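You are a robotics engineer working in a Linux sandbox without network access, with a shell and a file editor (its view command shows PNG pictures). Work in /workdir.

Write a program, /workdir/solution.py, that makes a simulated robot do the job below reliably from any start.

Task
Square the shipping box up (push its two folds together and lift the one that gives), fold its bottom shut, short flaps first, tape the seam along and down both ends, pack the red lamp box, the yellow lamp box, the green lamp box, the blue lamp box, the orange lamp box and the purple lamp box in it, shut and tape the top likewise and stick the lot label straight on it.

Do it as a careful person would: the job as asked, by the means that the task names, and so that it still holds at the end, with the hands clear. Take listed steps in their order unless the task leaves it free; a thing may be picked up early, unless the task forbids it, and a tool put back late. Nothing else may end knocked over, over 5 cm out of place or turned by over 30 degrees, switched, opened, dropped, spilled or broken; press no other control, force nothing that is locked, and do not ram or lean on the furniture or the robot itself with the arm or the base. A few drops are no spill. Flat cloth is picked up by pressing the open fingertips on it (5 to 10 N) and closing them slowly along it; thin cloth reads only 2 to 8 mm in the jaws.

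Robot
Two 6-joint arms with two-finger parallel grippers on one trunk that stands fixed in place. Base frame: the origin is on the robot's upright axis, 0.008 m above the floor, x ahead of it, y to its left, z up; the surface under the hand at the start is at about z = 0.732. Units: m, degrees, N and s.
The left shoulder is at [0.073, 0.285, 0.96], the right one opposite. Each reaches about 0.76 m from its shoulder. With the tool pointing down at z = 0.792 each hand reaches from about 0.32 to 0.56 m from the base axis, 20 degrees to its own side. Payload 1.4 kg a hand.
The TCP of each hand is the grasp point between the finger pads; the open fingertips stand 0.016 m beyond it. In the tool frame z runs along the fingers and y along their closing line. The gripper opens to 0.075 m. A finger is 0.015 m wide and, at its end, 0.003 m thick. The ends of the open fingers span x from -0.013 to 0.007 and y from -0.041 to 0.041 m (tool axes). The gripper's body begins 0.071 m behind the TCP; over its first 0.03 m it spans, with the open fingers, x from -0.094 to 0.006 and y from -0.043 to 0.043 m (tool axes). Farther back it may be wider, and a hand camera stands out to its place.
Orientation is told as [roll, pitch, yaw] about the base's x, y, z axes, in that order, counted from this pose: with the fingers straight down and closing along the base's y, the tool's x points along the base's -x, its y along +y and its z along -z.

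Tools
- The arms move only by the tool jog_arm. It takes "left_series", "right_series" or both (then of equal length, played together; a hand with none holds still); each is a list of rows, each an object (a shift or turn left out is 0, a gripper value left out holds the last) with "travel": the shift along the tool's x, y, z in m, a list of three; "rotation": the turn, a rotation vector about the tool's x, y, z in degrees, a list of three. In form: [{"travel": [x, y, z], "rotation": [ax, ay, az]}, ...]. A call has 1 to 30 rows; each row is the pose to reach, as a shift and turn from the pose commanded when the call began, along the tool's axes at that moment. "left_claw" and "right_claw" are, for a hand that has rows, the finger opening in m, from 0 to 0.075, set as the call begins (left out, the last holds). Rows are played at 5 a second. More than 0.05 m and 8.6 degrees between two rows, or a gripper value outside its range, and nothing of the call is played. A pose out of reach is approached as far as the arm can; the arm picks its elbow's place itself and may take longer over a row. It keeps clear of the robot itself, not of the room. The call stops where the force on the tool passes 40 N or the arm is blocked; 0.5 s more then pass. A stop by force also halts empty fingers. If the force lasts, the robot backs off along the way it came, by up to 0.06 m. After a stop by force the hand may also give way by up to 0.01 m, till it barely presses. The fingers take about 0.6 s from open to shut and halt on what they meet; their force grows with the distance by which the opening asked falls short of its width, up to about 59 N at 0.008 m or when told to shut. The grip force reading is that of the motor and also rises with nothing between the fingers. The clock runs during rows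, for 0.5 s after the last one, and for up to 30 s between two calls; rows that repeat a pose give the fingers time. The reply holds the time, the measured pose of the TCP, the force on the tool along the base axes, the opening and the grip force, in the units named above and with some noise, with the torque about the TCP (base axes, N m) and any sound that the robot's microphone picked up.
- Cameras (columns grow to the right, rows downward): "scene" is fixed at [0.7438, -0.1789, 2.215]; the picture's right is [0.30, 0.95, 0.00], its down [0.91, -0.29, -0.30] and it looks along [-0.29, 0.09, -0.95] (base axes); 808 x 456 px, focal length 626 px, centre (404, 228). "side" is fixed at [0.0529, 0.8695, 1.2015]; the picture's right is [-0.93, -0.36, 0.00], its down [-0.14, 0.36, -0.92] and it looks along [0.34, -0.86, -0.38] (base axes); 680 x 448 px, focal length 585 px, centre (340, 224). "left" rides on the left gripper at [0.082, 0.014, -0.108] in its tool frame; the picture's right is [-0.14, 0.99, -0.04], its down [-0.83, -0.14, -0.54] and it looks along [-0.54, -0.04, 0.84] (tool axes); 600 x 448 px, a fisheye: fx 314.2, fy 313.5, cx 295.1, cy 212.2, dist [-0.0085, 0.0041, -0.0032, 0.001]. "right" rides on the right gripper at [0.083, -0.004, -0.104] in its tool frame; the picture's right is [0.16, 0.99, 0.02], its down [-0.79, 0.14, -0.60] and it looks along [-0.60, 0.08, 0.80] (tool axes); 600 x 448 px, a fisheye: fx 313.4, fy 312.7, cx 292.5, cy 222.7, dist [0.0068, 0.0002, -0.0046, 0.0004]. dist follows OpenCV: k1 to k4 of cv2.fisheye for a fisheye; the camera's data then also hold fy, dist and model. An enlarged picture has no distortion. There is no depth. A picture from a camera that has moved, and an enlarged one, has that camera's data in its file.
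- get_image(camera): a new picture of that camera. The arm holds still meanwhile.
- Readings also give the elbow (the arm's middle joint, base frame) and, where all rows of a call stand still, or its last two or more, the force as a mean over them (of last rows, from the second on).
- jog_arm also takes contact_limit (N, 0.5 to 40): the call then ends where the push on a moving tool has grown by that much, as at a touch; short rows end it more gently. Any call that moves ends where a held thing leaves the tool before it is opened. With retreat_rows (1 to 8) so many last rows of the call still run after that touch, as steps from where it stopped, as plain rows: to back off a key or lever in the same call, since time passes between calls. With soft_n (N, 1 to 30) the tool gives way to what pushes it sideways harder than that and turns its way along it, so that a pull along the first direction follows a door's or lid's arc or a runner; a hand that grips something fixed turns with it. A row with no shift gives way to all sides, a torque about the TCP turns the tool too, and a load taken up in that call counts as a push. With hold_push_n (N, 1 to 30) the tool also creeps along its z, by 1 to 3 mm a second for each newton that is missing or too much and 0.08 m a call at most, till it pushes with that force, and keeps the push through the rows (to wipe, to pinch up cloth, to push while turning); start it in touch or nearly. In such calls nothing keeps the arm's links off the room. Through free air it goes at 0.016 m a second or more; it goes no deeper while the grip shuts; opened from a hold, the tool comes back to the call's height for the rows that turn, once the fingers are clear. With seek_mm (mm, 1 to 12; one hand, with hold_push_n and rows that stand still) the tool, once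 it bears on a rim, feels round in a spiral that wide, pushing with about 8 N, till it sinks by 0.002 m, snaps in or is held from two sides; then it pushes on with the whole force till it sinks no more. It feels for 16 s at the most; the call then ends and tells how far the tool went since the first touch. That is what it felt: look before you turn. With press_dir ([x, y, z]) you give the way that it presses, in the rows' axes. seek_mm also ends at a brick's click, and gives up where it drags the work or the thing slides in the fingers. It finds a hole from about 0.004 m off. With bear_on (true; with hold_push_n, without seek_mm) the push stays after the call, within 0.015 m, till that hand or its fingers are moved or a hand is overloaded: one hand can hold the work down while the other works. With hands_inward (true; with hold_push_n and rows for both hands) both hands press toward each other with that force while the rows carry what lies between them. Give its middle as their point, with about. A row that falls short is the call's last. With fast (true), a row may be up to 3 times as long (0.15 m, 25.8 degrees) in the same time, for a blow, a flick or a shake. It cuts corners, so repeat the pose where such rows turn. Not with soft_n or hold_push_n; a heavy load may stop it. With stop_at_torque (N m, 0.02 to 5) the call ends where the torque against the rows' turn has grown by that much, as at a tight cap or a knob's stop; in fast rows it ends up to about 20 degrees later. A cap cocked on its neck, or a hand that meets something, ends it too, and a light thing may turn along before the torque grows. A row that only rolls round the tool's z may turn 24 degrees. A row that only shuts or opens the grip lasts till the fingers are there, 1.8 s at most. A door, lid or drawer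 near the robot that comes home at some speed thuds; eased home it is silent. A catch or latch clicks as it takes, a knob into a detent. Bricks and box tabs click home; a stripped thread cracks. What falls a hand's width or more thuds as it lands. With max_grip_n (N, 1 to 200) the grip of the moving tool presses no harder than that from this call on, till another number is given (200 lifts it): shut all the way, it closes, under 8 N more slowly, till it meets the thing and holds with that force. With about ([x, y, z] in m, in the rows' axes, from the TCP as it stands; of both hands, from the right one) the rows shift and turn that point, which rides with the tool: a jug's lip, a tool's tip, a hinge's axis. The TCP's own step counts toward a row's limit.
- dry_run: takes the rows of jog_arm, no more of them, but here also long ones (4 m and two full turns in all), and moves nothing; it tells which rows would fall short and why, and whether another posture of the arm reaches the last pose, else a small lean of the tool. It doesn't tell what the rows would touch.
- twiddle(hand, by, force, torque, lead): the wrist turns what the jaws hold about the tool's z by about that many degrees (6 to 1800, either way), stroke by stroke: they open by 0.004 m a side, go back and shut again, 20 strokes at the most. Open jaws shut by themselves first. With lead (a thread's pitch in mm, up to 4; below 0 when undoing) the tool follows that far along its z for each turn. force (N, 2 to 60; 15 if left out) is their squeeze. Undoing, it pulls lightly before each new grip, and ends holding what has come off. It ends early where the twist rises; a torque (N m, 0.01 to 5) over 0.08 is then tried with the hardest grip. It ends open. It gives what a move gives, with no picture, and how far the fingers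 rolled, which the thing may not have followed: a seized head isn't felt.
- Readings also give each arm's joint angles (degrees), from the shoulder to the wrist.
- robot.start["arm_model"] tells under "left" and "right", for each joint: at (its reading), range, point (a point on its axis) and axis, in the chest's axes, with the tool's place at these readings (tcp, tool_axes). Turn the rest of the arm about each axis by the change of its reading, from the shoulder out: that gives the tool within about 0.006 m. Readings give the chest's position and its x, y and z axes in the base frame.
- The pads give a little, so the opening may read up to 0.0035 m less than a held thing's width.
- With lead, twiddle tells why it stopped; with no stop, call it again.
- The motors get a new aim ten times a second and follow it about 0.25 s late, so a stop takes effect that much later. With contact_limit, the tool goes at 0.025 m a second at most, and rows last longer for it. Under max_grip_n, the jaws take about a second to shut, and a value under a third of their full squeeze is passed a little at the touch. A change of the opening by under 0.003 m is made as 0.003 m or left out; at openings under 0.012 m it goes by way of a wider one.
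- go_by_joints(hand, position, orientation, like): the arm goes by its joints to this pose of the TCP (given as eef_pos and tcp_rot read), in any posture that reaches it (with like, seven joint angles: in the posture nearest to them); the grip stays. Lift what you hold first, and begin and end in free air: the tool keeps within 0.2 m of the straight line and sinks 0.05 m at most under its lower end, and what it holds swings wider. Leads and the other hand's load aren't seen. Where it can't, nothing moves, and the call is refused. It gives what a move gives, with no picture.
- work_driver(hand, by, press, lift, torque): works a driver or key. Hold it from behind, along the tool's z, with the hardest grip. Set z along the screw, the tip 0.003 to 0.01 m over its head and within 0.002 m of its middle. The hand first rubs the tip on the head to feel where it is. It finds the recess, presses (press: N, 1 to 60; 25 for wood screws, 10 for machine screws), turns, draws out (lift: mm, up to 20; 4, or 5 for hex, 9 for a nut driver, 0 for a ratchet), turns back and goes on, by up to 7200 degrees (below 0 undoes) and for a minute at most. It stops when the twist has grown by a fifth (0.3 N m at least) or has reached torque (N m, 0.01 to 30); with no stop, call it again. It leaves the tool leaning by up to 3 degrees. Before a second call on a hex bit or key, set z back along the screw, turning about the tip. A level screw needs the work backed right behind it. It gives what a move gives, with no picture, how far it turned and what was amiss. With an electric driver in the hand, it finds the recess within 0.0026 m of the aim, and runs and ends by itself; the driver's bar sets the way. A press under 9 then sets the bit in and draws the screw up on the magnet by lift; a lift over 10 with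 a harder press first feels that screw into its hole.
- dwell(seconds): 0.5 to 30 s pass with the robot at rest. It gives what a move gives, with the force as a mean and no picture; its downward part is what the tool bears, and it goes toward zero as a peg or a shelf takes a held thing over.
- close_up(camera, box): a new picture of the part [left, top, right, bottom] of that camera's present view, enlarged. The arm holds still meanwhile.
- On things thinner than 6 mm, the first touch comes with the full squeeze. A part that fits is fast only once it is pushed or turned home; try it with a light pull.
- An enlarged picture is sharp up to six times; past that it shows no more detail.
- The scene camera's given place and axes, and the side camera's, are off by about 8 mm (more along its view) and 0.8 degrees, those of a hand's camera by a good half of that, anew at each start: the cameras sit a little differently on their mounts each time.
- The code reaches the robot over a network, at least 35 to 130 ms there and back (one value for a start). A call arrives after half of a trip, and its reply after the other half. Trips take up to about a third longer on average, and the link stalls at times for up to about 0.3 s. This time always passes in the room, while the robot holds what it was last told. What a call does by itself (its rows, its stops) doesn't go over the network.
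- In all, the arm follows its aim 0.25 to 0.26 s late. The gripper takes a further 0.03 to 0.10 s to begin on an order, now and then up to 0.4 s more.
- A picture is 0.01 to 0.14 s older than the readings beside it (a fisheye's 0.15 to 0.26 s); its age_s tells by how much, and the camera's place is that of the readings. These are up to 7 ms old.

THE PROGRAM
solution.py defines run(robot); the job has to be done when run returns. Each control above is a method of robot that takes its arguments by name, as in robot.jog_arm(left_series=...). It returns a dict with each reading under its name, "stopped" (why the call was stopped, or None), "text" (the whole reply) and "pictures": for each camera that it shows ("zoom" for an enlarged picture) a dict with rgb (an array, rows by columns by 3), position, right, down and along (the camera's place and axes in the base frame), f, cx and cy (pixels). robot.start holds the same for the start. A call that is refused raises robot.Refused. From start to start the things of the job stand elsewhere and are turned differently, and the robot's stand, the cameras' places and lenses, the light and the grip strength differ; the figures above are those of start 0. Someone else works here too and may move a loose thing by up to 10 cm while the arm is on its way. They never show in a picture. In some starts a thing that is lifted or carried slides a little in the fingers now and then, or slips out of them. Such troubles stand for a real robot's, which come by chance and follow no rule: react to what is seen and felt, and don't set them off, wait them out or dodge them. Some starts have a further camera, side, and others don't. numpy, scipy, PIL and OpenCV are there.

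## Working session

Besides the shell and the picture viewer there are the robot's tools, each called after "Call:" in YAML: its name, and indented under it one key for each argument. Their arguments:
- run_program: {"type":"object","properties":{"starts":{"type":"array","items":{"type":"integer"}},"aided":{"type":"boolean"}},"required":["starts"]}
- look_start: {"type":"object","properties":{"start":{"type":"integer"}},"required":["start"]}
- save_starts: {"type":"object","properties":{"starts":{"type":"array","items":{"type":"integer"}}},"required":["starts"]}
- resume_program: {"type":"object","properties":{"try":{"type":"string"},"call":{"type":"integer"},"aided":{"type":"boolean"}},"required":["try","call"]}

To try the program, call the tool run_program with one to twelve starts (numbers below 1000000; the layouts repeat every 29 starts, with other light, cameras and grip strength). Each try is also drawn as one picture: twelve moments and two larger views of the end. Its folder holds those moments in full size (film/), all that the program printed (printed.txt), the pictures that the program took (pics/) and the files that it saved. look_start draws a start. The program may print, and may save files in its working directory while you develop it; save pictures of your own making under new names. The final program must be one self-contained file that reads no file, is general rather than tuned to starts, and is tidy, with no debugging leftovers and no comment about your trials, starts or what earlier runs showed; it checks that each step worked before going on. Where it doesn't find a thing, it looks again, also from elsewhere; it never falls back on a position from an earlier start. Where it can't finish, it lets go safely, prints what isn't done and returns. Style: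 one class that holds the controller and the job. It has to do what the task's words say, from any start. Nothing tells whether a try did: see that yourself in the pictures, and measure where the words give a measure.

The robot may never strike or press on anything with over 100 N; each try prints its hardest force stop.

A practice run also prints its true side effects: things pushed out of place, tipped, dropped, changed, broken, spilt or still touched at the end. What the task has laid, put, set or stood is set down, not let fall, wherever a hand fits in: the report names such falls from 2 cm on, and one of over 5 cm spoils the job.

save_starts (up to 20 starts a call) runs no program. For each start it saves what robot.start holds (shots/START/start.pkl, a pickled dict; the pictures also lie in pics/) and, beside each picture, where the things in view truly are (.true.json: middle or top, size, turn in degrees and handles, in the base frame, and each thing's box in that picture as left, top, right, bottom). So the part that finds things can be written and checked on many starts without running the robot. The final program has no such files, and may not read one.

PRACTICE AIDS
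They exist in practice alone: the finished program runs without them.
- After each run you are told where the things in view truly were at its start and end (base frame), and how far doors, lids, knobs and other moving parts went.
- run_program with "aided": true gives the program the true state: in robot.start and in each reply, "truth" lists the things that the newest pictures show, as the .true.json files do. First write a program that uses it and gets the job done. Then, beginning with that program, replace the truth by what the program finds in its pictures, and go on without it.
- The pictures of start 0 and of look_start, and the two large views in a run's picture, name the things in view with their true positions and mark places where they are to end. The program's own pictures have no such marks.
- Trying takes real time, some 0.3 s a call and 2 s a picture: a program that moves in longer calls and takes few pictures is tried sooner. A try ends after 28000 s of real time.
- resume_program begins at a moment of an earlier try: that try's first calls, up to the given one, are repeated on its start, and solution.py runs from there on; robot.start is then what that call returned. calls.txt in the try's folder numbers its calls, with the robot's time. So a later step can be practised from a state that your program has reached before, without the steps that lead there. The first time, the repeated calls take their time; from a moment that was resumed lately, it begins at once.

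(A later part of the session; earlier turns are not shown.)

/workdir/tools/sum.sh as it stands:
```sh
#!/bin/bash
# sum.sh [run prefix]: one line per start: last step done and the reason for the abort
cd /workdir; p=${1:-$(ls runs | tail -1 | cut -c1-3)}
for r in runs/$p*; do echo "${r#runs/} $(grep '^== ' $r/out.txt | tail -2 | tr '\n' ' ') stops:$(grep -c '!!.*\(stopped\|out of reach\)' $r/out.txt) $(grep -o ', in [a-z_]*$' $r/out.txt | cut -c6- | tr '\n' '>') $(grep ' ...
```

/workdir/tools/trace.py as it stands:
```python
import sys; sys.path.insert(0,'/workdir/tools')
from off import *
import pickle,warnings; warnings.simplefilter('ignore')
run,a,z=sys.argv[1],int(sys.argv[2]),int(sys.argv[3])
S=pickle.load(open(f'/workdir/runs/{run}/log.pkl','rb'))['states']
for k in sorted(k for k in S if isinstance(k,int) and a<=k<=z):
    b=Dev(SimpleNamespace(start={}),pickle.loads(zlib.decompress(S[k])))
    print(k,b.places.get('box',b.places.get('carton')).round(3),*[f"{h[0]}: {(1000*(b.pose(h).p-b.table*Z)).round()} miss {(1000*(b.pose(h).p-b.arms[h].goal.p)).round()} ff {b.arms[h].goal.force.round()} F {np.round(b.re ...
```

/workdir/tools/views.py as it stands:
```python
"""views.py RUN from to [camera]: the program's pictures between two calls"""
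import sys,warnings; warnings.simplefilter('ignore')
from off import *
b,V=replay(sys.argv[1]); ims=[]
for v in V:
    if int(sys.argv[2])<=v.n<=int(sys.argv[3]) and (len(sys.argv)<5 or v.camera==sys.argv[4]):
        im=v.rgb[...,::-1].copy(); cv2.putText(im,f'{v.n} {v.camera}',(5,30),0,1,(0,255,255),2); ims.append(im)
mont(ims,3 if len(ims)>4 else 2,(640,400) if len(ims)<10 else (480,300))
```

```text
truly, at the start (base frame, m): shipping box middle [0.448, 0.016, 0.74], turned -78.0 degrees; red lamp box middle [0.44, -0.463, 0.78], turned -162.0 degrees; shipping box inside top [0.399, 0.007, 0.816], turned -78.0 degrees; yellow lamp box middle [0.415, -0.3, 0.78], turned 118.0 degrees; green lamp box middle [0.693, -0.321, 0.78], turned -69.0 degrees; blue lamp box middle [0.608, -0.332, 0.78], turned 47.0 degrees; orange lamp box middle [0.518, -0.373, 0.78], turned -122.0 degrees; purple lamp box middle [0.526, -0.454, 0.78], turned 157.0 degrees; lot label middle [0.416, 0.466, 0.813], turned -91.0 degrees; shipping box left bottom flap middle [0.353, 0.033, 0.746], turned to 0.0 degrees (shut 90.0, open 0.0); shipping box front bottom flap middle [0.356, -0.002, 0.74], turned to 0.0 degrees (shut 90.0, open 0.0); shipping box left wall middle [0.441, 0.051, 0.746], turned to 2.0 degrees (shut 90.0, open 0.0); shipping box back bottom flap middle [0.386, -0.149, 0.749], turned to 0.0 degrees (shut 90.0, open 0.0); shipping box right bottom flap middle [0.397, -0.183, 0.742], turned to -0.0 degrees (shut 90.0, open 0.0); shipping box left top flap middle [0.529, 0.069, 0.746], turned to 0.0 degrees (shut 90.0, open 0.0); shipping box back wall middle [0.478, -0.13, 0.749], turned to 178.0 degrees (shut 90.0, open 0.0)
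truly, at the end (base frame, m): shipping box middle [0.519, 0.011, 0.795], turned -68.0 degrees; red lamp box middle [0.467, 0.058, 0.787], turned 109.0 degrees; shipping box inside top [0.448, -0.018, 0.746], turned -68.0 degrees; yellow lamp box middle [0.517, -0.066, 0.787], turned -73.0 degrees; green lamp box middle [0.495, -0.002, 0.783], turned 111.0 degrees; blue lamp box middle [0.409, 0.036, 0.787], turned 109.0 degrees; orange lamp box middle [0.457, -0.088, 0.787], turned 109.0 degrees; purple lamp box middle [0.433, -0.022, 0.783], turned 21.0 degrees; lot label middle [0.483, -0.005, 0.853], turned -158.0 degrees; label feeder middle [0.454, 0.465, 0.775], turned -91.0 degrees
truly, parts that move: shipping box left bottom flap turns from 90 (shut) to 0 (open) degrees: 0 at the start, 0 to 111.3 on the way, 89.7 at the end; shipping box front bottom flap turns from 90 (shut) to 0 (open) degrees: 0 at the start, -5.7 to 90.3 on the way, 90 at the end; shipping box left wall turns from 90 (shut) to 0 (open) degrees: 2 at the start, 2 to 135 on the way, 88.7 at the end; shipping box back bottom flap turns from 90 (shut) to 0 (open) degrees: 0 at the start, -4.7 to 90.3 on the way, 90 at the end; shipping box right bottom flap turns from 90 (shut) to 0 (open) degrees: -0 at the start, -0 to 108.5 on the way, 89.8 at the end; shipping box left top flap turns from 90 (shut) to 0 (open) degrees: 0 at the start, 0 to 98.1 on the way, 89.9 at the end; shipping box back wall turns from 90 (shut) to 0 (open) degrees: 178 at the start, 45 to 178 on the way, 91.3 at the end; shipping box front top flap turns from 90 (shut) to 0 (open) degrees: 0 at the start, -1.9 to 90.3 on the way, 90.2 at the end

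start 205: the program ran to its end; ended at 1187 s after 547 calls; force stops 0; side effects: none; picture: runs/138_start205/film.png
truly, at the start (base frame, m): shipping box middle [0.429, 0.145, 0.745], turned -77.0 degrees; red lamp box middle [0.451, -0.41, 0.785], turned 179.0 degrees; shipping box inside top [0.38, 0.134, 0.822], turned -77.0 degrees; yellow lamp box middle [0.359, -0.21, 0.785], turned 90.0 degrees; green lamp box middle [0.455, -0.294, 0.785], turned -42.0 degrees; blue lamp box middle [0.486, -0.196, 0.785], turned 94.0 degrees; orange lamp box middle [0.569, -0.193, 0.785], turned -45.0 degrees; purple lamp box middle [0.582, -0.324, 0.785], turned -174.0 degrees; lot label middle [0.554, 0.525, 0.818], turned -90.0 degrees; shipping box back bottom flap middle [0.371, -0.022, 0.754], turned to 0.0 degrees (shut 90.0, open 0.0); shipping box front bottom flap middle [0.337, 0.125, 0.745], turned to 0.0 degrees (shut 90.0, open 0.0); shipping box left bottom flap middle [0.333, 0.16, 0.752], turned to 0.0 degrees (shut 90.0, open 0.0); shipping box right bottom flap middle [0.382, -0.055, 0.748], turned to -0.0 degrees (shut 90.0, open 0.0); shipping box back wall middle [0.462, -0.001, 0.754], turned to 178.0 degrees (shut 90.0, open 0.0); shipping box left wall middle [0.421, 0.18, 0.752], turned to 2.0 degrees (shut 90.0, open 0.0); shipping box right wall middle [0.47, -0.035, 0.748], turned to 2.0 degrees (shut 90.0, open 0.0)
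truly, at the end (base frame, m): shipping box middle [0.527, 0.08, 0.801], turned -67.0 degrees; red lamp box middle [0.471, 0.127, 0.793], turned 113.0 degrees; shipping box inside top [0.456, 0.051, 0.751], turned -67.0 degrees; yellow lamp box middle [0.53, 0.005, 0.793], turned -157.0 degrees; green lamp box middle [0.501, 0.066, 0.789], turned 25.0 degrees; blue lamp box middle [0.415, 0.105, 0.793], turned -68.0 degrees; orange lamp box middle [0.473, -0.02, 0.793], turned 25.0 degrees; purple lamp box middle [0.442, 0.043, 0.789], turned 25.0 degrees; lot label middle [0.492, 0.061, 0.858], turned -157.0 degrees; packing tape roll middle [0.552, -0.494, 0.767], turned 50.0 degrees; shipping box left top flap middle [0.43, 0.117, 0.853], turned to 89.8 degrees (shut 90.0, open 0.0)
truly, parts that move: shipping box back bottom flap turns from 90 (shut) to 0 (open) degrees: 0 at the start, -5.6 to 90.3 on the way, 90 at the end; shipping box front bottom flap turns from 90 (shut) to 0 (open) degrees: 0 at the start, -5.2 to 90.3 on the way, 90 at the end; shipping box left bottom flap turns from 90 (shut) to 0 (open) degrees: 0 at the start, 0 to 109.2 on the way, 89.7 at the end; shipping box right bottom flap turns from 90 (shut) to 0 (open) degrees: -0 at the start, -0 to 109.8 on the way, 89.7 at the end; shipping box back wall turns from 90 (shut) to 0 (open) degrees: 178 at the start, 45 to 178 on the way, 92.1 at the end; shipping box left wall turns from 90 (shut) to 0 (open) degrees: 2 at the start, 2 to 135 on the way, 87.9 at the end; shipping box right wall turns from 90 (shut) to 0 (open) degrees: 2 at the start, 2 to 91.7 on the way, 87.9 at the end; shipping box left top flap turns from 90 (shut) to 0 (open) degrees: 0 at the start, 0 to 98.5 on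 the way, 89.8 at the end

start 206: the program ran to its end; ended at 1165 s after 526 calls; force stops 0; side effects: none; picture: runs/138_start206/film.png
truly, at the start (base frame, m): shipping box middle [0.472, 0.069, 0.735], turned -88.0 degrees; red lamp box middle [0.316, -0.224, 0.777], turned 42.0 degrees; shipping box inside top [0.423, 0.068, 0.811], turned -88.0 degrees; yellow lamp box middle [0.383, -0.257, 0.777], turned -160.0 degrees; green lamp box middle [0.384, -0.418, 0.777], turned -133.0 degrees; blue lamp box middle [0.371, -0.509, 0.777], turned 38.0 degrees; orange lamp box middle [0.493, -0.281, 0.777], turned 177.0 degrees; purple lamp box middle [0.378, -0.332, 0.777], turned -2.0 degrees; lot label middle [0.499, 0.501, 0.808], turned -67.0 degrees; shipping box front bottom flap middle [0.379, 0.066, 0.735], turned to 0.0 degrees (shut 90.0, open 0.0); shipping box left bottom flap middle [0.382, 0.102, 0.741], turned to 0.0 degrees (shut 90.0, open 0.0); shipping box back bottom flap middle [0.383, -0.083, 0.744], turned to 0.0 degrees (shut 90.0, open 0.0); shipping box left wall middle [0.471, 0.104, 0.741], turned to 2.0 degrees (shut 90.0, open 0.0); shipping box back wall middle [0.477, -0.081, 0.744], turned to 178.0 degrees (shut 90.0, open 0.0); shipping box left top flap middle [0.561, 0.107, 0.741], turned to 0.0 degrees (shut 90.0, open 0.0); shipping box front top flap middle [0.566, 0.072, 0.735], turned to 0.0 degrees (shut 90.0, open 0.0)
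truly, at the end (base frame, m): shipping box middle [0.527, 0.086, 0.79], turned -67.0 degrees; red lamp box middle [0.48, 0.13, 0.784], turned 19.0 degrees; shipping box inside top [0.456, 0.056, 0.741], turned -67.0 degrees; yellow lamp box middle [0.531, 0.011, 0.784], turned -158.0 degrees; green lamp box middle [0.504, 0.071, 0.78], turned -64.0 degrees; blue lamp box middle [0.417, 0.11, 0.784], turned -70.0 degrees; orange lamp box middle [0.469, -0.012, 0.784], turned 20.0 degrees; purple lamp box middle [0.442, 0.051, 0.78], turned 22.0 degrees; lot label middle [0.492, 0.069, 0.848], turned -157.0 degrees; shipping box back top flap middle [0.422, 0.038, 0.846], turned to 90.2 degrees (shut 90.0, open 0.0); shipping box right top flap middle [0.485, -0.014, 0.842], turned to 89.9 degrees (shut 90.0, open 0.0); shipping box back wall middle [0.387, 0.024, 0.79], turned to 91.1 degrees (shut 90.0, open 0.0); shipping box right wall middle [0.5, -0.049, 0.79], turned to 88.9 degrees (shut 90.0, open 0.0); blue tape gun middle [0.452, 0.34, 0.762], turned 5.0 degrees; shipping box left top flap middle [0.429, 0.123, 0.842], turned to 89.9 degrees (shut 90.0, open 0.0); shipping box left wall middle [0.413, 0.158, 0.79], turned to 88.9 degrees (shut 90.0, open 0.0)
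truly, parts that move: shipping box front bottom flap turns from 90 (shut) to 0 (open) degrees: 0 at the start, -6.5 to 90.3 on the way, 90 at the end; shipping box left bottom flap turns from 90 (shut) to 0 (open) degrees: 0 at the start, 0 to 107.2 on the way, 89.7 at the end; shipping box back bottom flap turns from 90 (shut) to 0 (open) degrees: 0 at the start, -5.5 to 90.3 on the way, 90 at the end; shipping box left wall turns from 90 (shut) to 0 (open) degrees: 2 at the start, 2 to 135 on the way, 88.9 at the end; shipping box back wall turns from 90 (shut) to 0 (open) degrees: 178 at the start, 45 to 178 on the way, 91.1 at the end; shipping box left top flap turns from 90 (shut) to 0 (open) degrees: 0 at the start, 0 to 95.9 on the way, 89.9 at the end; shipping box front top flap turns from 90 (shut) to 0 (open) degrees: 0 at the start, -0.5 to 90.3 on the way, 90.2 at the end; shipping box back top flap turns from 90 (shut) to 0 (open) degrees: 0 at the start, -6.4 to 90.3 on the way, 90.2 at the end

start 207: the program ran to its end; ended at 1272 s after 576 calls; force stops 0; side effects: none; picture: runs/138_start207/film.png
truly, at the start (base frame, m): shipping box middle [0.511, 0.119, 0.747], turned -106.0 degrees; red lamp box middle [0.634, -0.303, 0.788], turned 45.0 degrees; shipping box inside top [0.464, 0.133, 0.824], turned -106.0 degrees; yellow lamp box middle [0.554, -0.217, 0.788], turned 139.0 degrees; green lamp box middle [0.428, -0.367, 0.788], turned 16.0 degrees; blue lamp box middle [0.517, -0.28, 0.788], turned -49.0 degrees; orange lamp box middle [0.439, -0.18, 0.788], turned 75.0 degrees; purple lamp box middle [0.609, -0.391, 0.788], turned -122.0 degrees; lot label middle [0.504, 0.481, 0.821], turned -62.0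 degrees; shipping box back bottom flap middle [0.38, 0.001, 0.757], turned to 0.0 degrees (shut 90.0, open 0.0); shipping box right bottom flap middle [0.374, -0.034, 0.75], turned to -0.0 degrees (shut 90.0, open 0.0); shipping box front bottom flap middle [0.421, 0.145, 0.747], turned to 0.0 degrees (shut 90.0, open 0.0); shipping box back wall middle [0.47, -0.025, 0.757], turned to 178.0 degrees (shut 90.0, open 0.0); shipping box right wall middle [0.46, -0.059, 0.75], turned to 2.0 degrees (shut 90.0, open 0.0); shipping box left bottom flap middle [0.434, 0.178, 0.754], turned to 0.0 degrees (shut 90.0, open 0.0); shipping box left wall middle [0.521, 0.153, 0.754], turned to 2.0 degrees (shut 90.0, open 0.0)
truly, at the end (base frame, m): shipping box middle [0.518, 0.073, 0.803], turned -67.0 degrees; red lamp box middle [0.463, 0.117, 0.795], turned 112.0 degrees; shipping box inside top [0.447, 0.043, 0.754], turned -67.0 degrees; yellow lamp box middle [0.518, -0.003, 0.795], turned 23.0 degrees; green lamp box middle [0.488, 0.057, 0.791], turned -154.0 degrees; blue lamp box middle [0.405, 0.096, 0.795], turned 109.0 degrees; orange lamp box middle [0.454, -0.03, 0.795], turned 108.0 degrees; purple lamp box middle [0.428, 0.036, 0.791], turned -68.0 degrees; lot label middle [0.487, 0.057, 0.861], turned -158.0 degrees
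truly, parts that move: shipping box back bottom flap turns from 90 (shut) to 0 (open) degrees: 0 at the start, -5.5 to 90.3 on the way, 90 at the end; shipping box right bottom flap turns from 90 (shut) to 0 (open) degrees: -0 at the start, -0 to 107.8 on the way, 89.7 at the end; shipping box front bottom flap turns from 90 (shut) to 0 (open) degrees: 0 at the start, -4.9 to 90.3 on the way, 90 at the end; shipping box back wall turns from 90 (shut) to 0 (open) degrees: 178 at the start, 45 to 178 on the way, 91.2 at the end; shipping box right wall turns from 90 (shut) to 0 (open) degrees: 2 at the start, 2 to 135 on the way, 88.8 at the end; shipping box left bottom flap turns from 90 (shut) to 0 (open) degrees: 0 at the start, 0 to 112.6 on the way, 89.7 at the end; shipping box left wall turns from 90 (shut) to 0 (open) degrees: 2 at the start, 2 to 135 on the way, 88.8 at the end; shipping box left top flap turns from 90 (shut) to 0 (open) degrees: 0 at the start, 0 to 95.5 on the way, 89.9 at the end

start 208: the program ran to its end; ended at 1209 s after 547 calls; force stops 0; side effects: none; picture: runs/138_start208/film.png
truly, at the start (base frame, m): shipping box middle [0.518, -0.016, 0.752], turned -78.0 degrees; red lamp box middle [0.575, -0.354, 0.792], turned 81.0 degrees; shipping box inside top [0.47, -0.026, 0.828], turned -78.0 degrees; yellow lamp box middle [0.492, -0.337, 0.792], turned -145.0 degrees; green lamp box middle [0.386, -0.486, 0.792], turned -48.0 degrees; blue lamp box middle [0.397, -0.329, 0.792], turned -104.0 degrees; orange lamp box middle [0.488, -0.498, 0.792], turned -113.0 degrees; purple lamp box middle [0.401, -0.566, 0.792], turned -125.0 degrees; lot label middle [0.498, 0.397, 0.825], turned -123.0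 degrees; shipping box left bottom flap middle [0.423, 0.0, 0.758], turned to 0.0 degrees (shut 90.0, open 0.0); shipping box front bottom flap middle [0.426, -0.035, 0.752], turned to 0.0 degrees (shut 90.0, open 0.0); shipping box right bottom flap middle [0.468, -0.215, 0.754], turned to -0.0 degrees (shut 90.0, open 0.0); shipping box back bottom flap middle [0.457, -0.182, 0.761], turned to 0.0 degrees (shut 90.0, open 0.0); shipping box left wall middle [0.511, 0.018, 0.758], turned to 2.0 degrees (shut 90.0, open 0.0); shipping box back wall middle [0.549, -0.163, 0.761], turned to 178.0 degrees (shut 90.0, open 0.0); shipping box left top flap middle [0.599, 0.037, 0.758], turned to 0.0 degrees (shut 90.0, open 0.0)
truly, at the end (base frame, m): shipping box middle [0.497, -0.093, 0.807], turned -62.0 degrees; red lamp box middle [0.437, -0.051, 0.8], turned -64.0 degrees; shipping box inside top [0.429, -0.129, 0.758], turned -62.0 degrees; yellow lamp box middle [0.501, -0.167, 0.8], turned 27.0 degrees; green lamp box middle [0.47, -0.109, 0.796], turned 29.0 degrees; blue lamp box middle [0.384, -0.081, 0.8], turned 116.0 degrees; orange lamp box middle [0.446, -0.196, 0.8], turned -63.0 degrees; purple lamp box middle [0.415, -0.141, 0.796], turned -62.0 degrees; lot label middle [0.461, -0.113, 0.865], turned -152.0 degrees; shipping box back top flap middle [0.396, -0.149, 0.863], turned to 90.1 degrees (shut 90.0, open 0.0); shipping box back wall middle [0.362, -0.167, 0.807], turned to 91.0 degrees (shut 90.0, open 0.0); shipping box right top flap middle [0.463, -0.195, 0.859], turned to 89.8 degrees (shut 90.0, open 0.0); shipping box left top flap middle [0.395, -0.065, 0.859], turned to 89.8 degrees (shut 90.0, open 0.0); shipping box front top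 flap middle [0.463, -0.111, 0.863], turned to 90.1 degrees (shut 90.0, open 0.0); shipping box right wall middle [0.482, -0.229, 0.807], turned to 89.0 degrees (shut 90.0, open 0.0); shipping box back bottom flap middle [0.396, -0.149, 0.752], turned to 90.0 degrees (shut 90.0, open 0.0)
truly, parts that move: shipping box left bottom flap turns from 90 (shut) to 0 (open) degrees: 0 at the start, 0 to 108.2 on the way, 89.7 at the end; shipping box front bottom flap turns from 90 (shut) to 0 (open) degrees: 0 at the start, -6.7 to 90.3 on the way, 90 at the end; shipping box right bottom flap turns from 90 (shut) to 0 (open) degrees: -0 at the start, -0 to 107.2 on the way, 89.9 at the end; shipping box back bottom flap turns from 90 (shut) to 0 (open) degrees: 0 at the start, -6.8 to 90.3 on the way, 90 at the end; shipping box left wall turns from 90 (shut) to 0 (open) degrees: 2 at the start, 2 to 135 on the way, 89 at the end; shipping box back wall turns from 90 (shut) to 0 (open) degrees: 178 at the start, 45 to 178 on the way, 91 at the end; shipping box left top flap turns from 90 (shut) to 0 (open) degrees: 0 at the start, 0 to 98.9 on the way, 89.8 at the end; shipping box right wall turns from 90 (shut) to 0 (open) degrees: 2 at the start, 2 to 91.7 on the way, 89 at the end

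start 209: the program ran to its end; ended at 1265 s after 565 calls; force stops 0; side effects: none; picture: runs/138_start209/film.png
truly, at the start (base frame, m): shipping box middle [0.498, -0.001, 0.736], turned -81.0 degrees; red lamp box middle [0.498, -0.524, 0.777], turned 70.0 degrees; shipping box inside top [0.45, -0.009, 0.813], turned -81.0 degrees; yellow lamp box middle [0.495, -0.355, 0.777], turned -109.0 degrees; green lamp box middle [0.524, -0.287, 0.777], turned -173.0 degrees; blue lamp box middle [0.408, -0.385, 0.777], turned 87.0 degrees; orange lamp box middle [0.627, -0.336, 0.777], turned 89.0 degrees; purple lamp box middle [0.648, -0.413, 0.777], turned -55.0 degrees; lot label middle [0.488, 0.412, 0.809], turned -63.0 degrees; shipping box left bottom flap middle [0.404, 0.019, 0.743], turned to 0.0 degrees (shut 90.0, open 0.0); shipping box front bottom flap middle [0.406, -0.016, 0.736], turned to 0.0 degrees (shut 90.0, open 0.0); shipping box right bottom flap middle [0.44, -0.198, 0.739], turned to -0.0 degrees (shut 90.0, open 0.0); shipping box back bottom flap middle [0.43, -0.164, 0.745], turned to 0.0 degrees (shut 90.0, open 0.0); shipping box left wall middle [0.493, 0.034, 0.743], turned to 2.0 degrees (shut 90.0, open 0.0); shipping box back wall middle [0.523, -0.149, 0.745], turned to 178.0 degrees (shut 90.0, open 0.0); shipping box left top flap middle [0.581, 0.049, 0.743], turned to 0.0 degrees (shut 90.0, open 0.0)
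truly, at the end (base frame, m): shipping box middle [0.538, -0.001, 0.792], turned -67.0 degrees; red lamp box middle [0.48, 0.052, 0.784], turned -69.0 degrees; shipping box inside top [0.467, -0.031, 0.742], turned -67.0 degrees; yellow lamp box middle [0.536, -0.074, 0.784], turned 111.0 degrees; green lamp box middle [0.515, -0.015, 0.781], turned 23.0 degrees; blue lamp box middle [0.425, 0.024, 0.784], turned -68.0 degrees; orange lamp box middle [0.477, -0.1, 0.784], turned 22.0 degrees; purple lamp box middle [0.45, -0.031, 0.781], turned -157.0 degrees; lot label middle [0.507, -0.014, 0.849], turned -157.0 degrees; shipping box right top flap middle [0.495, -0.101, 0.844], turned to 89.9 degrees (shut 90.0, open 0.0); shipping box back top flap middle [0.433, -0.05, 0.847], turned to 90.2 degrees (shut 90.0, open 0.0); shipping box back wall middle [0.398, -0.064, 0.792], turned to 91.7 degrees (shut 90.0, open 0.0)
truly, parts that move: shipping box left bottom flap turns from 90 (shut) to 0 (open) degrees: 0 at the start, 0 to 108.8 on the way, 89.7 at the end; shipping box front bottom flap turns from 90 (shut) to 0 (open) degrees: 0 at the start, -7 to 90.3 on the way, 90 at the end; shipping box right bottom flap turns from 90 (shut) to 0 (open) degrees: -0 at the start, -0 to 106.9 on the way, 89.7 at the end; shipping box back bottom flap turns from 90 (shut) to 0 (open) degrees: 0 at the start, -4.9 to 90.3 on the way, 90 at the end; shipping box left wall turns from 90 (shut) to 0 (open) degrees: 2 at the start, 2 to 135 on the way, 88.3 at the end; shipping box back wall turns from 90 (shut) to 0 (open) degrees: 178 at the start, 45 to 178 on the way, 91.7 at the end; shipping box left top flap turns from 90 (shut) to 0 (open) degrees: 0 at the start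, 0 to 97 on the way, 89.9 at the end; shipping box back top flap turns from 90 (shut) to 0 (open) degrees: 0 at the start, -14.2 to 90.3 on the way, 90.2 at the end

start 210: the program ran to its end; ended at 1182 s after 532 calls; force stops 0; side effects: none; picture: runs/138_start210/film.png
truly, at the start (base frame, m): red lamp box middle [0.494, -0.196, 0.789], turned -7.0 degrees; shipping box inside top [0.446, 0.123, 0.825], turned -89.0 degrees; yellow lamp box middle [0.41, -0.208, 0.789], turned -167.0 degrees; green lamp box middle [0.49, -0.315, 0.789], turned 150.0 degrees; blue lamp box middle [0.579, -0.222, 0.789], turned -10.0 degrees; orange lamp box middle [0.455, -0.453, 0.789], turned 172.0 degrees; purple lamp box middle [0.586, -0.322, 0.789], turned -108.0 degrees; lot label middle [0.403, 0.465, 0.821], turned -85.0 degrees; shipping box front bottom flap middle [0.402, 0.123, 0.748], turned to 0.0 degrees (shut 90.0, open 0.0); shipping box left bottom flap middle [0.405, 0.158, 0.755], turned to 0.0 degrees (shut 90.0, open 0.0); shipping box back bottom flap middle [0.403, -0.027, 0.757], turned to 0.0 degrees (shut 90.0, open 0.0); shipping box right bottom flap middle [0.408, -0.062, 0.751], turned to -0.0 degrees (shut 90.0, open 0.0); shipping box left wall middle [0.495, 0.159, 0.755], turned to 2.0 degrees (shut 90.0, open 0.0); shipping box back wall middle [0.497, -0.026, 0.757], turned to 178.0 degrees (shut 90.0, open 0.0); blue tape gun middle [0.467, 0.311, 0.775], turned 23.0 degrees; shipping box left top flap middle [0.585, 0.16, 0.755], turned to 0.0 degrees (shut 90.0, open 0.0)
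truly, at the end (base frame, m): shipping box middle [0.504, 0.12, 0.804], turned -60.0 degrees; red lamp box middle [0.444, 0.153, 0.797], turned -61.0 degrees; shipping box inside top [0.438, 0.081, 0.754], turned -60.0 degrees; yellow lamp box middle [0.518, 0.041, 0.797], turned 31.0 degrees; green lamp box middle [0.478, 0.097, 0.793], turned -148.0 degrees; blue lamp box middle [0.389, 0.125, 0.797], turned 118.0 degrees; orange lamp box middle [0.461, 0.01, 0.797], turned 29.0 degrees; purple lamp box middle [0.423, 0.068, 0.793], turned 121.0 degrees; lot label middle [0.471, 0.098, 0.861], turned -150.0 degrees; shipping box left top flap middle [0.402, 0.143, 0.856], turned to 89.9 degrees (shut 90.0, open 0.0); shipping box left wall middle [0.382, 0.176, 0.804], turned to 88.8 degrees (shut 90.0, open 0.0); label feeder middle [0.44, 0.468, 0.784], turned -85.0 degrees; blue tape gun middle [0.466, 0.309, 0.775], turned 24.0 degrees; shipping box back top flap middle [0.406, 0.059, 0.859], turned to 90.2 degrees (shut 90.0, open 0.0); shipping box front top flap middle [0.472, 0.1, 0.859], turned to 90.2 degrees (shut 90.0, open 0.0); shipping box left bottom flap middle [0.402, 0.143, 0.752], turned to 89.7 degrees (shut 90.0, open 0.0)
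truly, parts that move: shipping box front bottom flap turns from 90 (shut) to 0 (open) degrees: 0 at the start, -3.8 to 90.3 on the way, 90 at the end; shipping box left bottom flap turns from 90 (shut) to 0 (open) degrees: 0 at the start, -0.1 to 111.1 on the way, 89.7 at the end; shipping box back bottom flap turns from 90 (shut) to 0 (open) degrees: 0 at the start, -4.5 to 90.3 on the way, 90 at the end; shipping box right bottom flap turns from 90 (shut) to 0 (open) degrees: -0 at the start, -0 to 107.9 on the way, 89.8 at the end; shipping box left wall turns from 90 (shut) to 0 (open) degrees: 2 at the start, 2 to 135 on the way, 88.8 at the end; shipping box back wall turns from 90 (shut) to 0 (open) degrees: 178 at the start, 45 to 178 on the way, 91.2 at the end; shipping box left top flap turns from 90 (shut) to 0 (open) degrees: 0 at the start, 0 to 97.7 on the way, 89.9 at the end; shipping box front top flap turns from 90 (shut) to 0 (open) degrees: 0 at the start, -1.3 to 90.3 on the way, 90.2 at the end

start 211: the program ran to its end; ended at 1143 s after 517 calls; force stops 0; side effects: none; picture: runs/138_start211/film.png
truly, at the start (base frame, m): shipping box middle [0.373, 0.03, 0.749], turned -80.0 degrees; red lamp box middle [0.353, -0.513, 0.789], turned -118.0 degrees; shipping box inside top [0.325, 0.022, 0.826], turned -80.0 degrees; yellow lamp box middle [0.393, -0.33, 0.789], turned 113.0 degrees; green lamp box middle [0.431, -0.46, 0.789], turned 86.0 degrees; blue lamp box middle [0.522, -0.24, 0.789], turned 10.0 degrees; orange lamp box middle [0.321, -0.31, 0.789], turned -175.0 degrees; purple lamp box middle [0.564, -0.349, 0.789], turned 174.0 degrees; lot label middle [0.443, 0.488, 0.822], turned -97.0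 degrees; shipping box left bottom flap middle [0.279, 0.049, 0.755], turned to 0.0 degrees (shut 90.0, open 0.0); shipping box front bottom flap middle [0.281, 0.014, 0.749], turned to 0.0 degrees (shut 90.0, open 0.0); shipping box left wall middle [0.368, 0.065, 0.755], turned to 2.0 degrees (shut 90.0, open 0.0); shipping box back bottom flap middle [0.306, -0.134, 0.758], turned to 0.0 degrees (shut 90.0, open 0.0); shipping box back wall middle [0.399, -0.118, 0.758], turned to 178.0 degrees (shut 90.0, open 0.0); shipping box left top flap middle [0.456, 0.08, 0.755], turned to 0.0 degrees (shut 90.0, open 0.0); shipping box front top flap middle [0.466, 0.046, 0.749], turned to 0.0 degrees (shut 90.0, open 0.0)
truly, at the end (base frame, m): shipping box middle [0.523, 0.089, 0.805], turned -69.0 degrees; red lamp box middle [0.468, 0.132, 0.796], turned -161.0 degrees; shipping box inside top [0.451, 0.062, 0.755], turned -69.0 degrees; yellow lamp box middle [0.518, 0.018, 0.796], turned -161.0 degrees; green lamp box middle [0.491, 0.077, 0.792], turned 111.0 degrees; blue lamp box middle [0.407, 0.117, 0.796], turned 19.0 degrees; orange lamp box middle [0.456, -0.007, 0.796], turned 19.0 degrees; purple lamp box middle [0.43, 0.057, 0.792], turned 21.0 degrees; lot label middle [0.486, 0.077, 0.862], turned -159.0 degrees; shipping box right top flap middle [0.477, -0.008, 0.856], turned to 89.9 degrees (shut 90.0, open 0.0); shipping box back top flap middle [0.415, 0.046, 0.86], turned to 90.1 degrees (shut 90.0, open 0.0); shipping box back wall middle [0.379, 0.033, 0.805], turned to 90.7 degrees (shut 90.0, open 0.0); shipping box right wall middle [0.491, -0.044, 0.805], turned to 89.3 degrees (shut 90.0, open 0.0); shipping box left top flap middle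 [0.425, 0.13, 0.856], turned to 89.9 degrees (shut 90.0, open 0.0); shipping box left wall middle [0.411, 0.165, 0.805], turned to 89.3 degrees (shut 90.0, open 0.0); blue tape gun middle [0.451, 0.319, 0.776], turned -6.0 degrees
truly, parts that move: shipping box left bottom flap turns from 90 (shut) to 0 (open) degrees: 0 at the start, 0 to 104.6 on the way, 89.7 at the end; shipping box front bottom flap turns from 90 (shut) to 0 (open) degrees: 0 at the start, -6.4 to 90.3 on the way, 90 at the end; shipping box left wall turns from 90 (shut) to 0 (open) degrees: 2 at the start, 2 to 135 on the way, 89.3 at the end; shipping box back bottom flap turns from 90 (shut) to 0 (open) degrees: 0 at the start, -15.6 to 90.3 on the way, 90 at the end; shipping box back wall turns from 90 (shut) to 0 (open) degrees: 178 at the start, 45 to 178 on the way, 90.7 at the end; shipping box left top flap turns from 90 (shut) to 0 (open) degrees: 0 at the start, 0 to 94.9 on the way, 89.9 at the end; shipping box front top flap turns from 90 (shut) to 0 (open) degrees: 0 at the start, -0.1 to 90.3 on the way, 90.2 at the end; shipping box back top flap turns from 90 (shut) to 0 (open) degrees: 0 at the start, -8.4 to 90.3 on the way, 90.1 at the end

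start 212: the program ran to its end; ended at 1078 s after 505 calls; force stops 0; side effects: none; picture: runs/138_start212/film.png
truly, at the start (base frame, m): red lamp box middle [0.509, -0.266, 0.775], turned 134.0 degrees; shipping box inside top [0.369, 0.137, 0.81], turned -81.0 degrees; yellow lamp box middle [0.475, -0.203, 0.775], turned -90.0 degrees; green lamp box middle [0.56, -0.38, 0.775], turned -119.0 degrees; blue lamp box middle [0.39, -0.312, 0.775], turned 142.0 degrees; orange lamp box middle [0.37, -0.236, 0.775], turned 73.0 degrees; purple lamp box middle [0.366, -0.42, 0.775], turned 151.0 degrees; lot label middle [0.544, 0.537, 0.806], turned -80.0 degrees; shipping box front bottom flap middle [0.325, 0.13, 0.733], turned to 0.0 degrees (shut 90.0, open 0.0); shipping box left bottom flap middle [0.323, 0.166, 0.74], turned to 0.0 degrees (shut 90.0, open 0.0); shipping box back bottom flap middle [0.348, -0.018, 0.742], turned to 0.0 degrees (shut 90.0, open 0.0); shipping box right bottom flap middle [0.358, -0.052, 0.736], turned to -0.0 degrees (shut 90.0, open 0.0); shipping box left wall middle [0.412, 0.18, 0.74], turned to 2.0 degrees (shut 90.0, open 0.0); shipping box back wall middle [0.441, -0.003, 0.742], turned to 178.0 degrees (shut 90.0, open 0.0); shipping box right wall middle [0.446, -0.038, 0.736], turned to 2.0 degrees (shut 90.0, open 0.0); shipping box left top flap middle [0.501, 0.194, 0.74], turned to 0.0 degrees (shut 90.0, open 0.0)
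truly, at the end (base frame, m): shipping box middle [0.539, 0.081, 0.789], turned -68.0 degrees; red lamp box middle [0.482, 0.131, 0.782], turned 110.0 degrees; shipping box inside top [0.468, 0.052, 0.739], turned -68.0 degrees; yellow lamp box middle [0.536, 0.006, 0.782], turned 20.0 degrees; green lamp box middle [0.512, 0.067, 0.779], turned 114.0 degrees; blue lamp box middle [0.422, 0.109, 0.782], turned 110.0 degrees; orange lamp box middle [0.481, -0.018, 0.782], turned -161.0 degrees; purple lamp box middle [0.452, 0.048, 0.779], turned -67.0 degrees; lot label middle [0.503, 0.064, 0.846], turned -158.0 degrees
truly, parts that move: shipping box front bottom flap turns from 90 (shut) to 0 (open) degrees: 0 at the start, -5.9 to 90.3 on the way, 90 at the end; shipping box left bottom flap turns from 90 (shut) to 0 (open) degrees: 0 at the start, 0 to 114 on the way, 89.7 at the end; shipping box back bottom flap turns from 90 (shut) to 0 (open) degrees: 0 at the start, -6.3 to 90.3 on the way, 90 at the end; shipping box right bottom flap turns from 90 (shut) to 0 (open) degrees: -0 at the start, -0 to 108.2 on the way, 89.7 at the end; shipping box left wall turns from 90 (shut) to 0 (open) degrees: 2 at the start, 2 to 135 on the way, 88.8 at the end; shipping box back wall turns from 90 (shut) to 0 (open) degrees: 178 at the start, 45 to 178 on the way, 91.2 at the end; shipping box right wall turns from 90 (shut) to 0 (open) degrees: 2 at the start, 2 to 91.7 on the way, 88.8 at the end; shipping box left top flap turns from 90 (shut) to 0 (open) degrees: 0 at the start, 0 to 96.3 on the way, 89.9 at the end
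```

```bash
cd /workdir; bash tools/sum.sh 138 | cut -c1-220; grep 'AGAIN\|nudge 0\.\|repark\|stopped' runs/138*/out.txt | cut -c6-150
```

```text
138_start197 == [464] t=1056.9 s16 == [505] t=1116.5 end  stops:1 tape_right_end>insist>bring_gun>lay_gun_ready>shift_gun>insist> RuntimeError: the hand gets no hold of the tape gun
138_start199 == [534] t=1183.0 s19 == [534] t=1183.0 end  stops:0  
138_start203 == [90] t=145.9 s2 == [327] t=750.1 end  stops:0 run>main>see_through>insist> RuntimeError: the carton doesn't open
138_start204 == [546] t=1224.7 s19 == [546] t=1224.7 end  stops:0  
138_start205 == [547] t=1187.2 s19 == [547] t=1187.2 end  stops:0  
138_start206 == [526] t=1164.8 s19 == [526] t=1164.8 end  stops:0  
138_start207 == [576] t=1271.6 s19 == [576] t=1271.6 end  stops:0  
138_start208 == [547] t=1209.0 s19 == [547] t=1209.0 end  stops:0  
138_start209 == [565] t=1264.4 s19 == [565] t=1264.4 end  stops:0  
138_start210 == [532] t=1181.3 s19 == [532] t=1181.3 end  stops:0  
138_start211 == [517] t=1142.5 s19 == [517] t=1142.5 end  stops:0  
138_start212 == [505] t=1077.4 s19 == [505] t=1077.4 end  stops:0  
138_start197/out.txt:   AGAIN: the tape gun doesn't stay seated in the fingers
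138_start197/out.txt:[477] !! stopped in row 1 (left hand): the held thing left the tool; the commanded pose is now the measured one
138_start197/out.txt:   repark 0.10452315698140174 0.576545623652415 1.0
138_start197/out.txt:   AGAIN: the hand gets no hold of the tape gun
138_start197/out.txt:   AGAIN: the hand gets no hold of the tape gun
138_start197/out.txt:   AGAIN: the hand gets no hold of the tape gun
138_start203/out.txt:   AGAIN: the hand gets no hold of the orange lamp box
138_start203/out.txt:   AGAIN: the carton doesn't open
138_start203/out.txt:   AGAIN: the carton doesn't open
138_start203/out.txt:   AGAIN: the carton doesn't open
138_start203/out.txt:   AGAIN: the carton doesn't open
138_start206/out.txt:   AGAIN: the tape gun doesn't stay seated in the fingers
138_start208/out.txt:   nudge 0.012 -0.42 0.21
138_start208/out.txt:   nudge 0.012 -0.42 0.2
138_start208/out.txt:   nudge 0.012 -0.42 0.27
138_start209/out.txt:   AGAIN: the tape gun doesn't stay seated in the fingers
```

```bash
cd /workdir; awk '/s16/{f=1} f' runs/138_start197/out.txt | head -22 | cut -c1-170; ./py tools/trace.py 138_start197 468 505 | cut -c1-4,40-105; cd tools; ../py views.py 138_start197 470 497
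```

```text
== [464] t=1056.9 s16
   done: fold its top shut cpu 3
   box [  0.446   0.064 -65.499  91.337  90.     90.041  89.42   89.654] 0.99
   taping ease 0.6347431362578652 -0.8660254037844387
   gun ease 0.8028516367856471
   box [  0.446   0.063 -65.648  91.477  90.     90.021  89.443  89.671] 0.99
[477] !! stopped in row 1 (left hand): the held thing left the tool; the commanded pose is now the measured one
   FALLEN ('left', 'gun') [0.4353 0.5622 0.8235]
   box [  0.446   0.064 -65.32   91.454  90.     90.042  89.474  89.664] 1.01
   taping ease 0.6315428388052169 -0.8660254037844387
   gun ease 0.10452315698140174
   box [  0.446   0.064 -65.327  91.443  90.     90.083  89.446  89.641] 1.01
   repark 0.10452315698140174 0.576545623652415 1.0
   AGAIN: the hand gets no hold of the tape gun
   AGAIN: the hand gets no hold of the tape gun
   AGAIN: the hand gets no hold of the tape gun
ABORT  "solution.py", line 1809, in tape_right_end
    self.insist(partial(self.bring_gun, hold), "the tape gun doesn't stay seated in the fingers", 5)
    ~~~~~~~~~~~^^^^^^^^^^^^^^^^^^^^^^^^^^^^^^^^^^^^^^^^^^^^^^^^^^^^^^^^^^^^^^^^^^^^^^^^^^^^^^^^^^^^^
  File "solution.py", line 401, in insist
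    result = attempt()
  File "solution.py", line 1792, in bring_gun
468 : [229. 400. 279.] miss [2. 0. 2.] ff [0. 0. 0.] F [ 1. -0. -0.] r
469 : [429. 548.  92.] miss [-3. -2.  1.] ff [0. 0. 0.] F [-6. -1.  1.
471 : [429. 548.  92.] miss [-3. -1.  1.] ff [0. 0. 0.] F [-2.  0.  0.
472 : [436. 553.  17.] miss [1. 1. 6.] ff [0. 0. 0.] F [ 4. -1.  2.] r
475 : [435. 552.  17.] miss [-0. -0.  6.] ff [0. 0. 0.] F [-1. -1.  3.
476 : [434. 560.  65.] miss [-1.  8. 12.] ff [0. 0. 0.] F [ 1.  0. -2.
482 : [228. 403. 279.] miss [2. 2. 1.] ff [0. 0. 0.] F [ 1. -0.  1.] r
483 : [228. 403. 279.] miss [2. 2. 1.] ff [0. 0. 0.] F [ 1. -0.  1.] r
484 : [228. 403. 279.] miss [2. 2. 1.] ff [0. 0. 0.] F [ 1. -1.  0.] r
485 : [228. 403. 279.] miss [2. 2. 1.] ff [0. 0. 0.] F [ 1. -1.  0.] r
486 : [228. 403. 279.] miss [2. 2. 1.] ff [0. 0. 0.] F [ 0. -1.  1.] r
487 : [228. 403. 279.] miss [2. 2. 1.] ff [0. 0. 0.] F [ 0. -1.  1.] r
488 : [453. 550.  91.] miss [-1. -3.  2.] ff [0. 0. 0.] F [-6. -4. -1.
490 : [454. 552.  92.] miss [-0. -2.  3.] ff [0. 0. 0.] F [-2. -0. -1.
491 : [453. 555.  69.] miss [ 4. -1. 60.] ff [0. 0. 0.] F [-6. -4. 23.
492 : [454. 554.  68.] miss [ 5. -2. 71.] ff [0. 0. 0.] F [-8. -3. 24.
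493 : [451. 554.  91.] miss [ 2. -3.  1.] ff [0. 0. 0.] F [-6. -3. -1.
494 : [448. 559.  88.] miss [-0.  1. -2.] ff [0. 0. 0.] F [6. 3. 0.] r
496 : [448. 558.  88.] miss [-0.  0. -2.] ff [0. 0. 0.] F [2. 1. 0.] r
497 : [438. 563.  39.] miss [-11.   6.  29.] ff [0. 0. 0.] F [-5. -0. 
498 : [436. 564.  36.] miss [-12.   7.  38.] ff [0. 0. 0.] F [-6. -2. 
499 : [445. 561.  85.] miss [-4.  4. -5.] ff [0. 0. 0.] F [-0. -0. -0.
500 : [445. 561.  85.] miss [-3.  4. -5.] ff [0. 0. 0.] F [-1.  1. -1.
502 : [445. 561.  85.] miss [-3.  4. -5.] ff [0. 0. 0.] F [ 0. -0.  0.
503 : [439. 565.  39.] miss [-11.   9.  29.] ff [0. 0. 0.] F [-8. -2. 
504 : [438. 565.  37.] miss [-11.  10.  39.] ff [0. 0. 0.] F [-6.  0. 
505 : [445. 560.  85.] miss [-4.  4. -5.] ff [0. 0. 0.] F [-1. -0. -1.
```

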